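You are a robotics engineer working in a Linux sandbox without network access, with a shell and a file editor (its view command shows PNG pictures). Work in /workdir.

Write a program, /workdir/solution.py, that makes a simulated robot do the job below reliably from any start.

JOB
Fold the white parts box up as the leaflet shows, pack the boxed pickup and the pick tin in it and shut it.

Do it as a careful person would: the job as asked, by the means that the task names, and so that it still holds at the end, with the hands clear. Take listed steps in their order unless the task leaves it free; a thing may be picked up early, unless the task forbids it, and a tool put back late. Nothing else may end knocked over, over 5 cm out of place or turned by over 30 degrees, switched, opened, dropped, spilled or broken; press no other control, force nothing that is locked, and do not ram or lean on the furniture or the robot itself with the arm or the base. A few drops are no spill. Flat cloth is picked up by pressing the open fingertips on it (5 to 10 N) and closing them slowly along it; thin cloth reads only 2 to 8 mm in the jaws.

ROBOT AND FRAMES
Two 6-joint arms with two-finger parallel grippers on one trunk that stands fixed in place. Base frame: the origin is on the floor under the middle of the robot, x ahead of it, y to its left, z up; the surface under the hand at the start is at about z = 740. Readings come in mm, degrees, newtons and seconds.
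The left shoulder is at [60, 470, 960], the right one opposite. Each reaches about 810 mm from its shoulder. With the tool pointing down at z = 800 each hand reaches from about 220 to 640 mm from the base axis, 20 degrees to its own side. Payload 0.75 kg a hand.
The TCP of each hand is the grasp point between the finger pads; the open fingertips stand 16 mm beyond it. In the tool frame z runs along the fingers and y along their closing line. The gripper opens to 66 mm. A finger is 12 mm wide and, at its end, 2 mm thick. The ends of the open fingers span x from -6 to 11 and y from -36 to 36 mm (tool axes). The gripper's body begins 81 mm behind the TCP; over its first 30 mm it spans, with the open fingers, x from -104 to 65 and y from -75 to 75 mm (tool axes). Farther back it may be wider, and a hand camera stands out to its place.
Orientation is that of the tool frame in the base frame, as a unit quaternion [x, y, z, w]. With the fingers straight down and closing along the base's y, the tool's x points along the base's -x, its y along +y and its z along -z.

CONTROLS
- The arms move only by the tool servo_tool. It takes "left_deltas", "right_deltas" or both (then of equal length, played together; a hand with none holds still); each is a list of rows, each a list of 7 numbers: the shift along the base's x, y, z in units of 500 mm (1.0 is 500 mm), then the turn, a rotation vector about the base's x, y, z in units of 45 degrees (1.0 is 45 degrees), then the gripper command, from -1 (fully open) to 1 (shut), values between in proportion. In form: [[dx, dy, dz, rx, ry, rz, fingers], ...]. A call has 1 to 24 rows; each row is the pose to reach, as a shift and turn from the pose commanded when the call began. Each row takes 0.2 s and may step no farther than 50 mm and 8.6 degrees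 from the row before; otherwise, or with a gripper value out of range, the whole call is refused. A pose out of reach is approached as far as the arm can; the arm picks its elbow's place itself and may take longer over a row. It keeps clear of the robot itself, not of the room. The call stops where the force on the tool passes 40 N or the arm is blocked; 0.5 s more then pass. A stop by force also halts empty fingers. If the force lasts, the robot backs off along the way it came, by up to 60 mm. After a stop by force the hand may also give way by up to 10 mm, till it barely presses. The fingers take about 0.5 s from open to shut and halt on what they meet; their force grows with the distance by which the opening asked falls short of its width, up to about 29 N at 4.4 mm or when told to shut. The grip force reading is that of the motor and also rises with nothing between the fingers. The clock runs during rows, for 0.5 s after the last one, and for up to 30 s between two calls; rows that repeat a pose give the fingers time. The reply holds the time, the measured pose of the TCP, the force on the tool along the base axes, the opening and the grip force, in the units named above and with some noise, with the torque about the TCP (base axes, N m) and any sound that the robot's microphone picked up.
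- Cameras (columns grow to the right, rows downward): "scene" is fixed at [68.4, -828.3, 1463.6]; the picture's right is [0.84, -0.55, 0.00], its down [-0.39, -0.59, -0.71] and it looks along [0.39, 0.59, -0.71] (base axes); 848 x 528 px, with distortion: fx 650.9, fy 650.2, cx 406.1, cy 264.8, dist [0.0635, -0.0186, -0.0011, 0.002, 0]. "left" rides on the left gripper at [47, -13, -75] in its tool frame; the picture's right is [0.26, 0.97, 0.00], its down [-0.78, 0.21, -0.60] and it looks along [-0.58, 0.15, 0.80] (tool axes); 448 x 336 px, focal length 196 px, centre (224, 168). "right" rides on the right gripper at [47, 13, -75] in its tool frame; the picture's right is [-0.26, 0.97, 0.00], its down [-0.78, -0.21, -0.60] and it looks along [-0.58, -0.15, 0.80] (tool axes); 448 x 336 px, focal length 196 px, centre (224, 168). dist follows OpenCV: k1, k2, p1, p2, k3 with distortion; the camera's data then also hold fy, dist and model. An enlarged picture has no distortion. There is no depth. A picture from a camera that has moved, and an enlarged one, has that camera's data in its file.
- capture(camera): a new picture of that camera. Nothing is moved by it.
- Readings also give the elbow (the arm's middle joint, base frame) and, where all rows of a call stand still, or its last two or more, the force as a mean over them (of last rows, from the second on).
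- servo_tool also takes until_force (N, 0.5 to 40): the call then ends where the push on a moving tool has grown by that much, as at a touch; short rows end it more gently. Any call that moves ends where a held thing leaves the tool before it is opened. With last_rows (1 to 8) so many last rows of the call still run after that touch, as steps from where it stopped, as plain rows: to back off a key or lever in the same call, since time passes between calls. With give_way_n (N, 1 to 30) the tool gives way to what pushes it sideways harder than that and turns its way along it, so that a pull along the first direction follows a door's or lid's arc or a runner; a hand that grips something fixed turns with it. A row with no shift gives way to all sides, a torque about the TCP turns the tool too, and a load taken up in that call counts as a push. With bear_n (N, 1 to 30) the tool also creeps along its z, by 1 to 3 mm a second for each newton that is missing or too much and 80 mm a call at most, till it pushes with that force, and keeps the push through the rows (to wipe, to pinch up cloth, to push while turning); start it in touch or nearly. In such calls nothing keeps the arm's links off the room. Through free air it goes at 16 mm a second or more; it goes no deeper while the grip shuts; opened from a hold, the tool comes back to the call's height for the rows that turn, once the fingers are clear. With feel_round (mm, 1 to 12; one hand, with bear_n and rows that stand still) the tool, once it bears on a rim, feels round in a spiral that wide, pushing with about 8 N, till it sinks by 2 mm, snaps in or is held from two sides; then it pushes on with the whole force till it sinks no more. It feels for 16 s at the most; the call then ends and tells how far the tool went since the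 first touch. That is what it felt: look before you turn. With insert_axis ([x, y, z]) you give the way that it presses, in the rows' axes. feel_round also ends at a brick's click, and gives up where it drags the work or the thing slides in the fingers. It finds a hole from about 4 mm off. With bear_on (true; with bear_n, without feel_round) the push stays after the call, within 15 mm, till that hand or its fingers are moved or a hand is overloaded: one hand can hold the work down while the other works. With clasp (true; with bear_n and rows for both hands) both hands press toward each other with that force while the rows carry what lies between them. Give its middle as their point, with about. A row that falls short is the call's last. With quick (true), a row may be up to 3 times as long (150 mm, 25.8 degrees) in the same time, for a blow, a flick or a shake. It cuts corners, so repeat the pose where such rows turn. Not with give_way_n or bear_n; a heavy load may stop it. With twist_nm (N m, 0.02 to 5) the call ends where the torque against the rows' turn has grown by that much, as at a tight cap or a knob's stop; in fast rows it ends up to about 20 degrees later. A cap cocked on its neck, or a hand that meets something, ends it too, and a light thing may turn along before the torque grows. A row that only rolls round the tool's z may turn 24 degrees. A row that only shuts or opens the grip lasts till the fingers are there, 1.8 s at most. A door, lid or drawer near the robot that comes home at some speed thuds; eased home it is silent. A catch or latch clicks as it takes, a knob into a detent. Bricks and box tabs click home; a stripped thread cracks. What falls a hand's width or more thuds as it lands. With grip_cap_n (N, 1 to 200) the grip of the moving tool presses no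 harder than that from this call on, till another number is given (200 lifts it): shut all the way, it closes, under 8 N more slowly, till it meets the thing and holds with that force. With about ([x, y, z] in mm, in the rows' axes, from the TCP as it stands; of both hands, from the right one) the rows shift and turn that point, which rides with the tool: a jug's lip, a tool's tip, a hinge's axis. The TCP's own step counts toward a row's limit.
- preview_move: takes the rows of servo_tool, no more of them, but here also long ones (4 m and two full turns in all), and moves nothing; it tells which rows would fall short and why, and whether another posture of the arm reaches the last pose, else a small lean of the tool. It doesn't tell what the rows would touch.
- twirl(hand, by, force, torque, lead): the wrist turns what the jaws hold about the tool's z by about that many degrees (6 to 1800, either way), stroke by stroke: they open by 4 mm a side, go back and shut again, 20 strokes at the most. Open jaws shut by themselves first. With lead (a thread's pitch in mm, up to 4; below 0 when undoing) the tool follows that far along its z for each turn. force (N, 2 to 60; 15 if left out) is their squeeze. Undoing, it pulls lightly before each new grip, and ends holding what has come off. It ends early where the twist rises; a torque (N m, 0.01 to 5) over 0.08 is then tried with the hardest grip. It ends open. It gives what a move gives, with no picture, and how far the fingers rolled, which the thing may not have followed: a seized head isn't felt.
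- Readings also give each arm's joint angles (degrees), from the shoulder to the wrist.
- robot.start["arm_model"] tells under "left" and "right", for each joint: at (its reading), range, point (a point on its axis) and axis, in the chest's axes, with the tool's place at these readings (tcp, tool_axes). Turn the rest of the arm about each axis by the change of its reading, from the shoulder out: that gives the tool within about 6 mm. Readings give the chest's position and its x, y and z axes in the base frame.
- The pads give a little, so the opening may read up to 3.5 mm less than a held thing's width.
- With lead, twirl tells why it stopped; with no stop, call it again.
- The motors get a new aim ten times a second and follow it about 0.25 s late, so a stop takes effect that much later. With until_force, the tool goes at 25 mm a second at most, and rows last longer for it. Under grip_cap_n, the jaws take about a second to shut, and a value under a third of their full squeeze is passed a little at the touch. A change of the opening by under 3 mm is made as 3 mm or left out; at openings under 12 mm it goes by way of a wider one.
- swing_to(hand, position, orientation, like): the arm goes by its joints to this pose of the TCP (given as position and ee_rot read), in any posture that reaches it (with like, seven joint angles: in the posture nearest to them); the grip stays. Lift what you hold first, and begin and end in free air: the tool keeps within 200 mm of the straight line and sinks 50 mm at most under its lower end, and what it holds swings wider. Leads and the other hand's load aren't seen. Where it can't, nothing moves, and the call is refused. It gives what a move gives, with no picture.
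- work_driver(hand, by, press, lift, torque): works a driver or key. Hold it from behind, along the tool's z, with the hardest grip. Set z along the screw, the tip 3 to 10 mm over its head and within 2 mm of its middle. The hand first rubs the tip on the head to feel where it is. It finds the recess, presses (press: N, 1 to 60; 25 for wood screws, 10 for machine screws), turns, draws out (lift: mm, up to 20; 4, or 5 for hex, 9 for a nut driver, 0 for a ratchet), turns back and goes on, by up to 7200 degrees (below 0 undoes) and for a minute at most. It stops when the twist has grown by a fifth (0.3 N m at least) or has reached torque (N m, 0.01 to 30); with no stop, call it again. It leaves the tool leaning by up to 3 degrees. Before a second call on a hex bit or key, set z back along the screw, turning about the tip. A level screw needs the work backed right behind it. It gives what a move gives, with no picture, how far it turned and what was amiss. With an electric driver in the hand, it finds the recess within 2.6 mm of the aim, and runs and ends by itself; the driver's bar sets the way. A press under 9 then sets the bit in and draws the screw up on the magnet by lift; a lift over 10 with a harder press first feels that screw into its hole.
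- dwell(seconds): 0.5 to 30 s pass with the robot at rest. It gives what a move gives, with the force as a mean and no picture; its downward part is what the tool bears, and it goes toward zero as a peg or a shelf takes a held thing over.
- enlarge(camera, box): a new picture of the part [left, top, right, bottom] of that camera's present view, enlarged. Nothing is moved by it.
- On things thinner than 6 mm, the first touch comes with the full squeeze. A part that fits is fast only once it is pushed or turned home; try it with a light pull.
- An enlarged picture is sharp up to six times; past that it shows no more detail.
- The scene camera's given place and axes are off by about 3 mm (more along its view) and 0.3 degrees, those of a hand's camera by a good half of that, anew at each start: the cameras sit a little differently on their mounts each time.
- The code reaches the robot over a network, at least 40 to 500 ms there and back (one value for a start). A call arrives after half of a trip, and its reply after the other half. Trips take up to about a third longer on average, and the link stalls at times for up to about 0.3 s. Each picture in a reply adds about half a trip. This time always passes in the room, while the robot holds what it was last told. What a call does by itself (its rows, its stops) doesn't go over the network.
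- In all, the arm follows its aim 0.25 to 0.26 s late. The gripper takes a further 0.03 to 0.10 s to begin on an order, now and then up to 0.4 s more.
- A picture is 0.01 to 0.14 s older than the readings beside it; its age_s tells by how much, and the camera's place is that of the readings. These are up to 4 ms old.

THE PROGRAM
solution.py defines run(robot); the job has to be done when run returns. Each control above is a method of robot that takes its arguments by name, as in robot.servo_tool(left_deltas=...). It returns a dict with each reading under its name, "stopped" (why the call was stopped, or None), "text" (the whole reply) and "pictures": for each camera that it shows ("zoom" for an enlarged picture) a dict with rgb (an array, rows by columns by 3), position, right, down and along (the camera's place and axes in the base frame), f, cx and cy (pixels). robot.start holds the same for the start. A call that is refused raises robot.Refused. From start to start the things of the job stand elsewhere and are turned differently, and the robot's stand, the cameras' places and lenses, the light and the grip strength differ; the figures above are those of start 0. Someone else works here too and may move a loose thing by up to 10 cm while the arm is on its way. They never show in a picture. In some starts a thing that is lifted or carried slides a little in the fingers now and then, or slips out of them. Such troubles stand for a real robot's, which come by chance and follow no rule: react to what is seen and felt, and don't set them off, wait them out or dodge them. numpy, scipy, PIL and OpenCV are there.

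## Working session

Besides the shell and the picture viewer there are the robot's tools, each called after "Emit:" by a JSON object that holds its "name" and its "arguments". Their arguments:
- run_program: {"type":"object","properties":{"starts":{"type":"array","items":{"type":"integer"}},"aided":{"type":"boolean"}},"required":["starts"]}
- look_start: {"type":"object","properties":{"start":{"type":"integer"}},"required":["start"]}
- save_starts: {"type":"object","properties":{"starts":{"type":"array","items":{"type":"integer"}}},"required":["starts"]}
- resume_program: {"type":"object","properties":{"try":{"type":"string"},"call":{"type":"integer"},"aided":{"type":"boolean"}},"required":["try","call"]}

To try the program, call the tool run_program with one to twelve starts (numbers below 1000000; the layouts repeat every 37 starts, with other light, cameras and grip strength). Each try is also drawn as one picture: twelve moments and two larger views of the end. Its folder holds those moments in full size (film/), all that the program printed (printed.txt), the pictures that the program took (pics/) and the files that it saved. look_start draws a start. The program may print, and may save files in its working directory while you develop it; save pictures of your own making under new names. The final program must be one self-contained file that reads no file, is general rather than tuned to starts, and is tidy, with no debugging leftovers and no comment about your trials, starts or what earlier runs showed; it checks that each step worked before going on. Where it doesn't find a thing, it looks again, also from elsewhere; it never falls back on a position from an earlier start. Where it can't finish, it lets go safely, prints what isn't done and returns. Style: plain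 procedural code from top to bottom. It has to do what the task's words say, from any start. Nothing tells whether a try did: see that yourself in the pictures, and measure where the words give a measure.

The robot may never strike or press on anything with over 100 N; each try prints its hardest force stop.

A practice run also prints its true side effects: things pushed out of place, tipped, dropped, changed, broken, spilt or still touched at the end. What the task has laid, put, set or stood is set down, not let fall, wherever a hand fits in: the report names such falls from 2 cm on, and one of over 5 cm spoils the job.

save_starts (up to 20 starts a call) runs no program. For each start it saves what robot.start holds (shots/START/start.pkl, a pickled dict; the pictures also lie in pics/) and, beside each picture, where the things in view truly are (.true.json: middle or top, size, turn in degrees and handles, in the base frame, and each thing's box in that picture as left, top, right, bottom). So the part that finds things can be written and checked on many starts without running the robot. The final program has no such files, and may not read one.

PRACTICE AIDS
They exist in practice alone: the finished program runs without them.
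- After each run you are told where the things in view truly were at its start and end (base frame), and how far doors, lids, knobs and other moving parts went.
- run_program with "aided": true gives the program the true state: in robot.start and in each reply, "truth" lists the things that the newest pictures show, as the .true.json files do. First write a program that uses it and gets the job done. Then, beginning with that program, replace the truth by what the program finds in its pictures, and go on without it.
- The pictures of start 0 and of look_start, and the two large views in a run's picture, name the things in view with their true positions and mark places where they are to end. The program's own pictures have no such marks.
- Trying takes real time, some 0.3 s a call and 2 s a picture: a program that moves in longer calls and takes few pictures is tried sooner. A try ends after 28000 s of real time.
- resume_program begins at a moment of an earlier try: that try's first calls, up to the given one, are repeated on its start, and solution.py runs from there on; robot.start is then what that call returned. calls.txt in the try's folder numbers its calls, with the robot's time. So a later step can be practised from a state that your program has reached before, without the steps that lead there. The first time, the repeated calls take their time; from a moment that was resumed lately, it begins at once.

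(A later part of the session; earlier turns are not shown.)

```bash
cd /workdir; ls; wc -l src/*.py dev/*
```

```text
dev
pics
runs
shots
solution.py
src
start0
  148 src/a_base.py
  237 src/b_see.py
  145 src/c_move.py
  114 src/d_plan.py
   52 src/dev.py
   94 src/e_fold.py
    7 src/t_exp.py
   30 dev/kin.py
    1 dev/last.sh
    3 dev/mk.sh
   11 dev/sheet.py
    1 dev/true_pose.npy
   18 dev/util.py
  117 dev/vis.py
  155 dev/xlib.py
 1133 total
```

```bash
cd /workdir; cat src/a_base.py src/b_see.py
```

```text
import itertools

import cv2
import numpy as np
from scipy.spatial.transform import Rotation

HANDS = ('left', 'right')
UP = np.array([0., 0., 1.])
BENCH = 740.
NOW = {}    # the robot, its last readings and what is known about the room


class Failed(Exception):
    """A step did not work and cannot be made good."""


def unit(v):
    v = np.asarray(v, float)
    return v / np.linalg.norm(v)


def turn(*degrees):
    """Rotation matrix of a rotation vector in degrees."""
    return cv2.Rodrigues(np.radians(np.array(degrees, float).ravel()))[0]


def turn_of(R):
    """Rotation vector of a rotation matrix, in degrees."""
    return Rotation.from_matrix(R).as_rotvec(degrees=True)


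def sin(degrees):
    return np.sin(np.radians(degrees))


def cos(degrees):
    return np.cos(np.radians(degrees))


# ---------------------------------------------------------------- the arms' geometry

SHOULDER = {'left': np.array([60., 470, 960]), 'right': np.array([60., -470, 960])}
JOINT_LOW = np.array([-175., -104, 2, -175, -105, -175])
JOINT_HIGH = np.array([175., 70, 178, 175, 126, 175])
FLANGE = np.array([[0., 0, 1], [0, 1, 0], [-1, 0, 0]])
UPPER_ARM, FOREARM, HAND_LENGTH = np.array([60., 0, 300]), 300., 199.8


def forward(hand, q):
    """TCP position and axes at joint angles q, then each joint's axis and a point on it."""
    waist = turn(0, 0, q[0])
    fore = waist @ turn(0, q[1] + q[2] - 90, 0)
    rolled = fore @ turn(q[3], 0, 0)
    palm = rolled @ turn(0, q[4], 0)
    shoulder = SHOULDER[hand]
    elbow = shoulder + waist @ turn(0, q[1], 0) @ UPPER_ARM
    wrist = elbow + FOREARM * fore[:, 0]
    axes = np.array([UP, waist[:, 1], waist[:, 1], fore[:, 0], rolled[:, 1], palm[:, 0]])
    points = np.array([shoulder, shoulder, elbow, wrist, wrist, wrist])
    return wrist + HAND_LENGTH * palm[:, 0], palm @ turn(q[5], 0, 0) @ FLANGE, axes, points


def inverse(hand, p, R):
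    """Joint angles for a TCP pose, elbow up and wrist bent down; None if it is too far."""
    w = p - HAND_LENGTH * R[:, 2] - SHOULDER[hand]
    d, a = np.linalg.norm(w), np.linalg.norm(UPPER_ARM)
    if d >= a + FOREARM:
        return None
    rise = np.arcsin(w[2] / d)
    upper = rise + np.arccos((a * a + d * d - FOREARM ** 2) / (2 * a * d)) + np.arctan2(UPPER_ARM[0], UPPER_ARM[2])
    lower = rise - np.arccos((FOREARM ** 2 + d * d - a * a) / (2 * FOREARM * d))
    q = np.degrees([np.arctan2(w[1], w[0]), np.pi / 2 - upper, upper - lower])
    M = (turn(0, 0, q[0]) @ turn(0, q[1] + q[2] - 90, 0)).T @ R @ FLANGE.T
    wrist = [np.arctan2(M[1, 0], -M[2, 0]), np.arccos(np.clip(M[0, 0], -1, 1)), np.arctan2(M[0, 1], M[0, 2])]
    return np.r_[q, np.degrees(wrist)]


def read_pose(reply, hand):
    return np.array(reply[hand + '_position'], float), Rotation.from_quat(reply[hand + '_ee_rot']).as_matrix()


# ---------------------------------------------------------------- the blank's geometry
# Box frame: origin on the bench under the floor's middle, u across the blank, v toward the
# front wall, z up. Panel: parent, point on the crease, its axis, outline, which edges are cut.

HALF_CARD = 1.5


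def make_panels():
    panels = {'floor': (None, None, None, [(86.5, -81.6), (86.5, 81.6), (-86.5, 81.6), (-86.5, -81.6)], [])}
    for name, parent, v, half, cuts in (
            ('front', 'floor', 81.6, [(88, 81.6), (88, 132.5)], [0, 2]),
            ('top', 'front', 132.5, [(88, 132.5), (84, 139.5)], []),
            ('inner', 'top', 139.5, [(84, 139.5), (81, 189.3)], [0, 2]),
            ('back', 'floor', -81.6, [(87, -81.6), (87, -134)], [0, 2]),
            ('lid', 'back', -134, [(82.5, -134), (82.5, -287)], []),
            ('flap', 'lid', -287, [(77.7, -288.5), (66, -331.7)], [0, 1, 2])):
        panels[name] = (parent, (0, v), (np.sign(v), 0), half + [(-a, b) for a, b in half[::-1]], cuts)
    for side, s in (('far', 1), ('near', -1)):
        wall = [(86.5, -79), (138.2, -79), (138.2, 79), (86.5, 79)]
        ear = [(136.3, 79), (136.3, 118.7), (126.7, 138.6), (90, 138.6), (90, 79)]
        wing = [(82.5, -139), (91, -142), (99, -148), (108, -157), (126.5, -188), (126.5, -265), (82.5, -281.5)]
        panels[side + ' side'] = ('floor', (s * 86.5, 0), (0, -s), [(s * u, v) for u, v in wall], [1])
        for end, e in (('front', 1), ('back', -1)):
            outline = [(s * u, e * v) for u, v in ear]
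            panels[f'{side} {end} ear'] = (side + ' side', (0, e * 79), (e, 0), outline, [0, 1, 2, 3])
        panels[side + ' wing'] = ('lid', (s * 82.5, 0), (0, -s), [(s * u, v) for u, v in wing], range(6))
    return panels


PANELS = make_panels()
CREASES = list(PANELS)[1:]


def make_edge_points():
    """Points along the cut edges of the flat blank: panel, place, tangent, outward normal."""
    lines = [(name, poly[c], poly[(c + 1) % len(poly)], np.mean(poly, 0))
             for name, (_, _, _, poly, cuts) in PANELS.items() for c in cuts]
    for s in (1, -1):
        lines += [('floor', (s * 29.3, 73), (s * 66.3, 73), (0, 0)),
                  ('floor', (s * 29.3, 77.7), (s * 66.3, 77.7), (0, 100)),
                  ('inner', (0, 189.3), (s * 30.3, 189.3), (0, 0)),
                  ('inner', (s * 30.3, 192.3), (s * 64.3, 192.3), (0, 0)),
                  ('inner', (s * 64.3, 189.3), (s * 81, 189.3), (0, 0))]
    points = []
    for name, a, b, inside in lines:
        a, b, inside = np.r_[a, 0.], np.r_[b, 0.], np.r_[inside, 0.]
        length, along = np.linalg.norm(b - a), unit(b - a)
        out = np.cross(along, UP) * np.sign(np.cross(along, UP) @ (a - inside))
        for d in np.linspace(2.5, length - 2.5, max(2, int(length / 4))):
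            points.append((name, a + d * along, along, out))
    return [np.array(column) for column in zip(*points)]


EDGE_PANEL, EDGE_PLACE, EDGE_ALONG, EDGE_OUT = make_edge_points()


def panel_frames(angles):
    """For each panel, the rotation and shift that take its flat places to the box frame."""
    frames = {'floor': (np.eye(3), HALF_CARD * UP)}
    for name, angle in zip(CREASES, angles):
        parent, point, axis, _, _ = PANELS[name]
        R, point = turn(axis[0] * angle, axis[1] * angle, 0), np.r_[point, 0]
        above, shift = frames[parent]
        frames[name] = (above @ R, shift + above @ (point - R @ point))
    return frames


# ---------------------------------------------------------------- seeing the blank
# One Kalman filter holds the blank's place, its creases, each arm's joint and camera errors and
# the scene camera's error. Pictures correct it through the blank's cut edges.

PLACE = np.arange(3)
FOLD = {name: 3 + i for i, name in enumerate(CREASES)}
ERRORS = {'left': np.arange(17, 29), 'right': np.arange(29, 41), 'scene': np.arange(41, 47)}
JITTER = np.arange(47, 53)
ARM_SPREAD = [1.2, .5, .5, 3, 3, 3] + [2] * 3 + [.2] * 3
MEAN = np.zeros(53)
COVARIANCE = np.diag(np.square([30, 30, 5] + [.05] * 14 + ARM_SPREAD * 2 + [4] * 3 + [.3] * 3 + [1] * 6))


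def expect(index, value, spread):
    """Forget what was known about some of the filter's values."""
    index = np.atleast_1d(index)
    if value is not None:
        MEAN[index] = value
    COVARIANCE[index, :] = COVARIANCE[:, index] = 0
    COVARIANCE[index, index] = np.square(spread)


def angle(crease):
    return MEAN[FOLD[crease]]


def box_pose(x=MEAN):
    return np.array([x[0], x[1], BENCH]), turn(0, 0, x[2])


def camera_axes(picture):
    return np.array(picture['position'], float), np.array([picture[k] for k in ('right', 'down', 'along')], float).T


def camera_pose(picture, x=MEAN):
    """True place and axes of a picture's camera, in the base frame."""
    camera = picture['camera']
    error = x[ERRORS[camera]]
    if camera == 'scene':
        eye, R = camera_axes(picture)
        return eye + error[:3], turn(error[3:]) @ R
    p, R = forward(camera, picture['joints'] + error[:6])[:2]
    place, axes = NOW['mount'][camera]
    return p + R @ (place + error[6:9]), R @ turn(error[9:]) @ axes


def pixels(picture, seen):
    """Pixels of points given in the camera's axes."""
    depth = np.maximum(seen[..., 2], 1e-3)
    x, y = seen[..., 0] / depth, seen[..., 1] / depth
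    if picture.get('dist') is not None:
        k1, k2, p1, p2, k3 = picture['dist']
        r2 = np.minimum(x * x + y * y, 2)
        gain = 1 + r2 * (k1 + r2 * (k2 + r2 * k3))
        x, y = x * gain + 2 * p1 * x * y + p2 * (r2 + 2 * x * x), y * gain + p1 * (r2 + 2 * y * y) + 2 * p2 * x * y
    return np.stack([picture['cx'] - .5 + picture['f'] * x,
                     picture['cy'] - .5 + picture.get('fy', picture['f']) * y], -1)


def project(picture, points):
    eye, R = camera_pose(picture)
    return pixels(picture, (points - eye) @ R)


def sample(image, xy):
    xy = np.asarray(xy, np.float32)
    rows = xy.reshape(-1, xy.shape[-2], 2)
    return cv2.remap(image, rows[..., 0], rows[..., 1], cv2.INTER_LINEAR).reshape(xy.shape[:-1] + image.shape[2:])


def prepare(picture, camera):
    """Add the joint readings, a grey image and a mask of what the dark robot leaves free."""
    picture = dict(picture, camera=camera)
    if camera != 'scene':
        (eye, R), (place, axes) = camera_axes(picture), NOW['mount'][camera]
        picture['joints'] = inverse(camera, eye - R @ axes.T @ place, R @ axes.T)
    rgb = np.asarray(picture['rgb'], np.float32)
    white = np.percentile(rgb.min(2), 95)
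    picture['grey'] = cv2.GaussianBlur(rgb.min(2), (0, 0), .7) / white
    dark = cv2.morphologyEx(np.uint8(rgb.max(2) < .3 * white), cv2.MORPH_OPEN, np.ones((9, 9), np.uint8))
    picture['free'] = np.pad(1. - cv2.dilate(dark, np.ones((9, 9), np.uint8))[2:-2, 2:-2], 2).astype(np.float32)
    return picture


def photo(camera, middle=None, half=0):
    """A picture; of the scene camera, enlarged round a point if one is given."""
    if middle is None:
        reply = NOW['robot'].capture(camera=camera)
        note(reply)  # DEV
        return prepare(reply['pictures'][camera], camera)
    corners = project(NOW['overview'], middle + half * np.array([(a, b, 0) for a in (-1, 1) for b in (-1, 1)]))
    centre, size = corners.mean(0), np.array(NOW['overview']['grey'].shape[::-1])
    extent = size * min(1, (np.ptp(corners, axis=0) / size).max())
    corner = np.clip(centre - extent / 2, 0, size - extent)
    reply = NOW['robot'].enlarge(camera='scene', box=[int(v) for v in np.r_[corner, corner + extent]])
    note(reply)  # DEV
    return prepare(reply['pictures']['zoom'], 'scene')


def view_of(picture, x):
    """The camera's place and axes in the box frame, and the panels' frames, by the values x."""
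    (eye, R), (origin, axes) = camera_pose(picture, x), box_pose(x)
    return (eye - origin) @ axes + x[JITTER[:3]], turn(x[JITTER[3:]]) @ axes.T @ R, panel_frames(x[3:17])


def edge_points(eye, frames):
    """The edge points on the faces that look at the eye, with tangent, outward and face normal."""
    place, along, out, face = np.zeros((4,) + EDGE_PLACE.shape)
    for name, (R, shift) in frames.items():
        own = EDGE_PANEL == name
        place[own], face[own] = EDGE_PLACE[own] @ R.T + shift, R[:, 2]
        along[own], out[own] = EDGE_ALONG[own] @ R.T, EDGE_OUT[own] @ R.T
    face *= np.sign(((eye - place) * face).sum(1))[:, None]
    return place + HALF_CARD * face, along, out, face


def hidden(points, eye, frames):
    """Which edge points lie behind another panel."""
    covered = np.zeros(len(points), bool)
    for name, (R, shift) in frames.items():
        a, e = (points - shift) @ R, (eye - shift) @ R
        part = a[:, 2] / (a[:, 2] - e[2] + 1e-9)
        crossing = a[:, :2] + part[:, None] * (e - a)[:, :2]
        poly = np.array(PANELS[name][3], float)
        normal = (np.roll(poly, -1, 0) - poly)[:, ::-1] * [1, -1]
        normal *= (np.sign(((poly - poly.mean(0)) * normal).sum(1)) / np.linalg.norm(normal, axis=1))[:, None]
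        outside = (crossing @ normal.T - (poly * normal).sum(1)).max(1)
        covered |= (part > 0) & (part < 1) & (outside < 2.5) & (EDGE_PANEL != name)
    return covered


def edges_in_view(picture, x, panels):
    """Numbers, pixels and outward image normals of those edge points of some panels that should show."""
    eye, R, frames = view_of(picture, x)
    place, along, out, face = edge_points(eye, frames)
    seen = (place - eye) @ R
    at = pixels(picture, seen)
    normal = (pixels(picture, seen + along @ R) - at)[:, ::-1] * [1, -1]
    normal *= np.sign((normal * (pixels(picture, seen + out @ R) - at)).sum(1))[:, None]
    normal /= np.linalg.norm(normal, axis=1)[:, None] + 1e-9
    facing = ((eye - place) * face).sum(1) > .06 * np.linalg.norm(seen, axis=1)
    free = sample(picture['free'], np.clip(at, -9, 9999)[None])[0] > .99
    shown = np.nonzero(np.isin(EDGE_PANEL, panels) & (seen[:, 2] > 15) & facing & free & ~hidden(place, eye, frames))[0]
    return shown, at[shown], normal[shown]


def drops(picture, at, normal, offsets):
    """How much the grey falls outward at some offsets along each point's normal."""
    line = at[:, None] + np.asarray(offsets)[:, None] * normal[:, None]
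    along = normal[:, None, ::-1] * [1, -1]
    inside, outside = [sum(sample(picture['grey'], line + s * normal[:, None] + k * along) for k in (-1, 0, 1)) / 3
                       for s in (-1, 1)]
    return (inside - outside) * (inside > .45) * (sample(picture['free'], line) > .99)


def match(picture, at, normal, reach):
    """Offset of the nearest clear edge along each normal, and whether there is one."""
    offsets = np.arange(-reach - .5, reach + .6, .5)
    drop = drops(picture, at, normal, offsets)
    before, middle, after = drop[:, :-2], drop[:, 1:-1], drop[:, 2:]
    peak = (middle >= before) & (middle > after) & (middle > .045) & (before > 0) & (after > 0)
    score = peak * np.minimum(middle, .15) * np.exp(-.7 * (offsets[1:-1] / reach) ** 2)
    best = np.arange(len(at)), score.argmax(1)
    shift = .25 * (before - after)[best] / np.minimum((before - 2 * middle + after)[best], -1e-6)
    return offsets[1:-1][best[1]] + shift, score[best] > 0


def fit_edges(picture, start, panels, reach):
    """Iterated Kalman update from the values start; gives values, covariance and what matched."""
    used = np.r_[PLACE, 3:17, ERRORS[picture['camera']], JITTER]
    prior = np.linalg.inv(COVARIANCE)
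    x = start.copy()
    for reach in [r for r in (18, 12, 8, 5, 3, 2) if r <= reach]:
        shown, at, normal = edges_in_view(picture, x, panels)
        if len(shown) < 10:
            return start, COVARIANCE.copy(), shown, np.zeros(len(shown), bool)
        offset, found = match(picture, at, normal, reach)
        J = np.zeros((len(shown), len(x)))
        for i in used:
            eye, R, frames = view_of(picture, x + .05 * np.eye(len(x))[i])
            J[:, i] = ((pixels(picture, (edge_points(eye, frames)[0][shown] - eye) @ R) - at) * normal).sum(1) / .05
        step, scale = np.zeros(len(x)), max(reach / 4, .5)
        for _ in range(8):
            weight = found / (1 + ((offset - J @ step) / scale) ** 2) ** 2 / (4 * scale ** 2)
            covariance = np.linalg.inv(prior + J.T @ (J * weight[:, None]))
            step = covariance @ (J.T @ (weight * offset) - prior @ (x - MEAN))
        x += step
        good = found & (np.abs(offset - J @ step) < 1.2)
    return x, covariance, shown, good


def scan(picture, x, panels, choices, keep=1, width=3):
    """The few combinations of choices (index: values) that put most edge points near edges."""
    tries, scores = [], []
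    for values in itertools.product(*choices.values()):
        tries.append(x.copy())
        tries[-1][list(choices)] = values
        shown, at, normal = edges_in_view(picture, tries[-1], panels)
        offsets = np.arange(-width, width + 1.)
        near = (drops(picture, at, normal, offsets) if len(shown) else np.zeros((0, len(offsets)))).clip(0, .15)
        scores.append(((near * (1 - .3 * (offsets / width) ** 2)).max(1) - .05).sum())
    return [tries[i] for i in np.argsort(scores)[::-1][:keep]]


def carried_by(crease):
    """A crease's panel and all panels that hang on it."""
    return [crease] + [name for child in CREASES if PANELS[child][0] == crease for name in carried_by(child)]


def look(picture, moved=0., unsure=None, share=.6):
    """Correct the filter by a picture; False, with nothing changed, if the blank does not fit it.
    The blank may have moved by some mm, and unsure gives a range of angles for some creases."""
    before, camera, unsure = (MEAN.copy(), COVARIANCE.copy()), picture['camera'], unsure or {}
    expect(JITTER, 0, [.3] * 3 + [.02] * 3 if camera == 'scene' else [.4] * 3 + [.12] * 3)
    COVARIANCE[PLACE, PLACE] += np.square([moved, moved, moved / 3])
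    for crease, (low, high) in unsure.items():
        expect(FOLD[crease], np.clip(angle(crease), low, high), (high - low) / 3)
    sure = [name for name in PANELS if not any(name in carried_by(crease) for crease in unsure)]
    starts = [MEAN]
    wrist = ERRORS[camera][3:6]
    if camera != 'scene' and COVARIANCE[wrist[0], wrist[0]] > 2:
        starts = scan(picture, MEAN, sure, dict(zip(wrist, [range(-6, 7, 2)] * 2 + [(-4, 0, 4)])), 3, 5)
    elif moved > 3:
        steps = np.arange(-round(moved / 2.5), round(moved / 2.5) + 1) * 5.
        starts = [MEAN] + scan(picture, MEAN, sure, {0: MEAN[0] + steps, 1: MEAN[1] + steps}, 2, 4)
    x = max((fit_edges(picture, start, sure, 12) for start in starts), key=lambda fit: fit[3].sum())[0]
    for crease in sorted(unsure, key=CREASES.index):
        own = [name for name in carried_by(crease)
               if not any(name in carried_by(other) for other in unsure if other in carried_by(crease)[1:])]
        x = scan(picture, x, own, {FOLD[crease]: np.arange(unsure[crease][0], unsure[crease][1] + 1, 2.)})[0]
    x, covariance, shown, good = fit_edges(picture, x, list(PANELS), 5)
    show_fit(picture, x, shown, good)  # DEV
    fits = good.sum() >= max(30, share * len(shown))
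    MEAN[:], COVARIANCE[:] = (x, covariance) if fits else before
    return fits
```

```bash
cd /workdir; cat src/c_move.py src/d_plan.py
```

```text
# ---------------------------------------------------------------- moving the soft arms
# Each joint is a spring with dry friction. A plan is a list of true joint angles, joint torques
# to bear on the work and openings; the command leads the plan by what spring and friction take.

STIFFNESS = np.radians([64, 240, 227, 20, 37, 10])     # N m a degree
DOWN = turn(0, 180, 0)
FULL = 66.
NO_PUSH = np.zeros(3)
ARMS = {}


def joints(hand):
    """True joint angles by the last readings."""
    return inverse(hand, *read_pose(NOW['reply'], hand)) + MEAN[ERRORS[hand][:6]]


def opening(hand):
    return NOW['reply'][hand + '_gripper_width']


def tip_of(gap=0, finger=0):
    """Tool coordinates of the inner edge of one fingertip (+1 or -1), or of the middle (0)."""
    return np.array([2.5, finger * gap / 2, 16])


def tool_in_box(hand, tip):
    """Where a point of the tool is, and the tool's axes, in the box frame."""
    (p, R), (origin, axes) = forward(hand, joints(hand))[:2], box_pose()
    return (p + R @ tip - origin) @ axes, axes.T @ R


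def sag_and_friction(hand, q, torque):
    """Degrees that the joints hang back under the arm's weight, and that their friction takes."""
    points = forward(hand, q)[3]
    elbow, wrist = (points[2:4] - SHOULDER[hand]) @ [cos(q[0]), sin(q[0]), 0]
    weight = np.array([0, .016 * wrist, .012 * (wrist - elbow), 0, 0, 0])
    load = np.abs(weight - torque) * [0, 1, 1, 0, 0, 0]
    return weight * .12, np.array([.09, .12, .1, .1, .2, .2]) + .1 * load


def adopt(hand):
    """Go on from where the arm is."""
    ARMS[hand].update(q=joints(hand), torque=np.zeros(6), way=np.zeros(6))


def solve(hand, point, R, tip):
    """Joint angles that put a point of the tool at a point of the box frame; None if there are none."""
    origin, axes = box_pose()
    q = inverse(hand, origin + axes @ (point - R @ tip), axes @ R)
    return q if q is not None and (q > JOINT_LOW).all() and (q < JOINT_HIGH).all() else None


def step_at(hand, point, R, tip, gap, push=NO_PUSH, twist=NO_PUSH):
    """One step of a plan; push (N) and twist (N m) are what the tool puts on the work there."""
    q = solve(hand, np.asarray(point, float), R, tip)
    if q is None:
        raise Failed(f'the {hand} hand cannot reach its work')
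    p, tool, joint_axes, points = forward(hand, q)
    axes = box_pose()[1]
    torque = np.cross(joint_axes, p + tool @ tip - points) @ (axes @ push) / 1000 + joint_axes @ (axes @ twist)
    return q, torque, gap


def line(hand, point, R, tip, gap, push=NO_PUSH, pace=10., after=None):
    """Plan a straight move of a point of the tool, at pace mm a row."""
    q, torque, _ = after[-1] if after else (ARMS[hand]['q'], ARMS[hand]['torque'], None)
    (p, R0), (origin, axes) = forward(hand, q)[:2], box_pose()
    start, R0 = (p + R0 @ tip - origin) @ axes, axes.T @ R0
    spin = turn_of(R @ R0.T)
    last = step_at(hand, point, R, tip, gap, np.asarray(push, float))
    count = int(np.ceil(max(1, np.linalg.norm(point - start) / pace, np.linalg.norm(spin) / 6,
                            np.abs((last[1] - torque) / STIFFNESS).max() / 1.5)))
    plan = list(after or [])
    for part in np.arange(1, count + 1) / count:
        q = step_at(hand, start + part * (point - start), turn(part * spin) @ R0, tip, gap)[0]
        plan.append((q, torque + part * (last[1] - torque), gap))
    return plan


def arc(hand, goal, gap, after=None):
    """Plan a move by the joints through free air."""
    q = after[-1][0] if after else ARMS[hand]['q']
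    count = int(np.ceil(max(1, np.abs((goal - q) / [4, 4, 5, 7, 7, 7]).max())))
    return list(after or []) + [(q + part * (goal - q), np.zeros(6), gap) for part in np.arange(1, count + 1) / count]


def rows_of(hand, plan):
    """Commanded poses and openings for a plan, with small enough steps, ending at rest."""
    arm, rows = ARMS[hand], []
    p0, R0 = arm['command']
    for q, torque, gap in plan:
        arm['way'] = np.clip(arm['way'] + (q - arm['q'] + (torque - arm['torque']) / STIFFNESS) / .15, -1, 1)
        sag, friction = sag_and_friction(hand, q, torque)
        lead = torque / STIFFNESS + friction * arm['way'] - sag - arm['sag']
        p, R = forward(hand, q - MEAN[ERRORS[hand][:6]] + lead)[:2]
        spin = turn_of(R @ R0.T)
        count = int(max(np.linalg.norm(p - p0) / 49, np.linalg.norm(spin) / 8.5)) + 1
        rows += [(p0 + part * (p - p0), turn(part * spin) @ R0, gap) for part in np.arange(1, count + 1) / count]
        p0, R0 = p, R
        arm.update(q=q, torque=torque, gap=gap)
    return rows + [rows[-1]]


def play(plans, **limits):
    """Play the hands' plans together; False if the robot stopped them."""
    rows = {hand: rows_of(hand, plan) for hand, plan in plans.items()}
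    count = max(map(len, rows.values()))
    for first in range(0, count, 24):
        deltas = {}
        for hand, own in rows.items():
            p0, R0 = ARMS[hand]['command']
            part = (own + own[-1:] * count)[first:min(first + 24, count)]
            deltas[hand + '_deltas'] = [[*map(float, (p - p0) / 500), *map(float, turn_of(R @ R0.T) / 45),
                                         float(1 - 2 * gap / FULL)] for p, R, gap in part]
            ARMS[hand]['command'] = part[-1][:2]
        NOW['reply'] = NOW['robot'].servo_tool(**deltas, **limits)
        note(NOW['reply'])  # DEV
        if NOW['reply']['stopped']:
            for hand in rows:
                ARMS[hand]['command'] = read_pose(NOW['reply'], hand)
                adopt(hand)
            return False
    return True


def learn_sag(hand):
    """In free air, put the miss of the last move down to the arm's sag."""
    arm = ARMS[hand]
    miss = joints(hand) - arm['q']
    arm['sag'] += miss
    arm['q'] = arm['q'] + miss


def start_up(robot):
    NOW.update(robot=robot, reply=robot.start, mount={})
    for hand in HANDS:
        (p, R), (eye, axes) = read_pose(robot.start, hand), camera_axes(robot.start['pictures'][hand])
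        NOW['mount'][hand] = ((eye - p) @ R, R.T @ axes)
        q = inverse(hand, p, R)
        command = forward(hand, q - sag_and_friction(hand, q, 0)[0])[:2]
        ARMS[hand] = dict(command=command, sag=np.zeros(6), gap=opening(hand))
        adopt(hand)
    NOW['overview'] = prepare(robot.start['pictures']['scene'], 'scene')


# ---------------------------------------------------------------- choosing poses

PARKED = {'left': np.array([300., 400, 950]), 'right': np.array([300., -450, 950])}
ROBOT_PLATE = (175., 835.)      # the robot's own base plate reaches to this x and this z
HAND_SHAPE = np.array(          # balls round the gripper, tool frame: x, y, z, radius
    [(0, y, z, 24) for y in (-54, -27, 0, 27, 54) for z in (-100, -125)]
    + [(0, 0, z, 38) for z in (-140, -170, -200)]
    + [(-85, 0, -110, 32), (-85, 0, -135, 32), (-50, 0, -130, 22), (50, 0, -80, 26)], float)


def hand_balls(hand, q, gap):
    """Middles (base frame) and radii of balls round the hand and forearm, then round the fingers."""
    p, R, _, points = forward(hand, q)
    fingers = [(0, side * (gap / 2 + .2 * back), 16 - back, 4 + .3 * back) for side in (1, -1) for back in (10, 35, 60)]
    shape = np.vstack([HAND_SHAPE, fingers])
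    forearm = np.linspace(points[3], points[2], 7)[1:]
    return np.vstack([forearm, p + shape[:, :3] @ R.T]), np.r_[np.full(6, 34.), shape[:, 3]]


def card_distance(points, frames):
    """Distance of points of the box frame from the nearest panel."""
    nearest = np.full(len(points), np.inf)
    for name, (R, shift) in frames.items():
        own, poly = (points - shift) @ R, np.array(PANELS[name][3])
        beside = np.maximum(np.maximum(poly.min(0) - own[:, :2], own[:, :2] - poly.max(0)), 0)
        nearest = np.minimum(nearest, np.sqrt((beside ** 2).sum(1) + own[:, 2] ** 2))
    return nearest


def ease(hand, q, gap, frames=None):
    """How far a pose keeps from the joints' limits and from all around it, roughly in mm."""
    if q is None:
        return -99.
    limits = min(2 * (67 - q[1]), q[2] - 28, q[4] - 10, 2 * (122 - q[4]), 110 - abs(q[3]), 172 - abs(q[5]))
    balls, radii = hand_balls(hand, q, gap)
    other = HANDS[hand == 'left']
    others, other_radii = hand_balls(other, ARMS[other]['q'], ARMS[other]['gap'])
    apart = (np.linalg.norm(balls[:, None] - others, axis=2) - radii[:, None] - other_radii).min() - 10
    plate = np.hypot(np.maximum(balls[:, 0] - ROBOT_PLATE[0], 0), np.maximum(balls[:, 2] - ROBOT_PLATE[1], 0))
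    origin, axes = box_pose()
    body = (balls[:-6] - origin) @ axes
    card = np.minimum(card_distance(body, frames or panel_frames(MEAN[3:17])), body[:, 2]) - radii[:-6]
    return min(limits, apart, (plate - radii).min(), card.min() + 5, (leaflet_distance(balls) - radii).min())


def leaflet_distance(points):
    return 600 + .25 * (points[:, 2] - BENCH) - points[:, 0]


def choose(hand, options, poses_of, frames=None):
    """Of (cost, option) pairs, the option whose poses (point, R, tip, gap) are easiest for the arm."""
    scored = [(min(25, *(ease(hand, solve(hand, *pose[:3]), pose[3], frames) for pose in poses_of(option))), cost, i)
              for i, (cost, option) in enumerate(options)]
    margin, _, best = max(scored, key=lambda score: score[0] - score[1])
    log(f'  choose {hand} margin {margin:.0f} cost {_:.1f} #{best}')  # DEV
    if margin < 0:
        raise Failed(f'the {hand} hand has no room for its work')
    return options[best][1]


def postures(hand, point, leans=(0, 12, 24, 36), yaws=range(-180, 180, 30)):
    """Tool axes, with a cost, that point down or lean back toward the hand's own shoulder."""
    origin, axes = box_pose()
    home = unit(((SHOULDER[hand] - origin) @ axes - point) * [1, 1, 0])
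    return [(lean / 6 + abs(off) / 30 + abs(yaw) / 180, turn(lean * turn(0, 0, off) @ np.cross(UP, home)) @ turn(0, 0, yaw) @ DOWN)
            for lean in leans for off in ((0, -35, 35) if lean else (0,)) for yaw in yaws]


def rise(hand, height):
    """Plan a move straight up, if the fingertips are lower than a height."""
    point, R = tool_in_box(hand, tip_of())
    adopt(hand) if ARMS[hand]['torque'].any() else None
    top = point + UP * (height - point[2])
    return line(hand, top, R, tip_of(), ARMS[hand]['gap'], pace=25) if point[2] < height - 10 else []


def fly(hand, point, R, tip, gap, height=95.):
    """Go to a pose in free air, over anything lower than a height."""
    top = point + UP * max(0, height - point[2])
    plan = arc(hand, step_at(hand, top, R, tip, gap)[0], gap, rise(hand, height))
    if not play({hand: line(hand, point, R, tip, gap, pace=20, after=plan)}):
        raise Failed(f'the {hand} hand met something on its way')
    learn_sag(hand)


def park(*hands, height=110.):
    play({hand: arc(hand, inverse(hand, PARKED[hand], DOWN), FULL, rise(hand, height)) for hand in hands})


def touch_down(hand, point, R, tip, gap, force):
    """Set a point of the tool on the work from above and press on it."""
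    fly(hand, point + 16 * UP, R, tip, gap)
    play({hand: line(hand, point + 6 * UP, R, tip, gap, pace=4)})
    learn_sag(hand)
    plan = line(hand, point, R, tip, gap, pace=3)
    return play({hand: line(hand, point, R, tip, gap, push=-force * UP, after=plan)})


def look_from_above(moved=0., unsure=None):
    origin, axes = box_pose()
    return look(photo('scene', origin + axes @ [0, -70, 0], 200 + 2 * moved), moved, unsure)


def calibrate(hand):
    """Find the arm's joint and camera errors from views of the flat blank."""
    side = 1 if hand == 'left' else -1
    for height, v, lean, yaw in ((170, 90, 12, 0), (70, 70, 0, 60), (70, 70, 12, -60), (70, 50, 36, 0), (70, 90, 24, 30)):
        point = np.array([-30., side * v, height])
        options = [(cost + abs(turn_of(R @ DOWN.T)[2] - side * yaw) / 10 + abs(np.degrees(np.arccos(-R[2, 2])) - lean) / 2, R)
                   for cost, R in postures(hand, point)]
        fly(hand, point, choose(hand, options, lambda R: [(point, R, tip_of(), FULL)]), tip_of(), FULL, 70)
        look(photo(hand))
```

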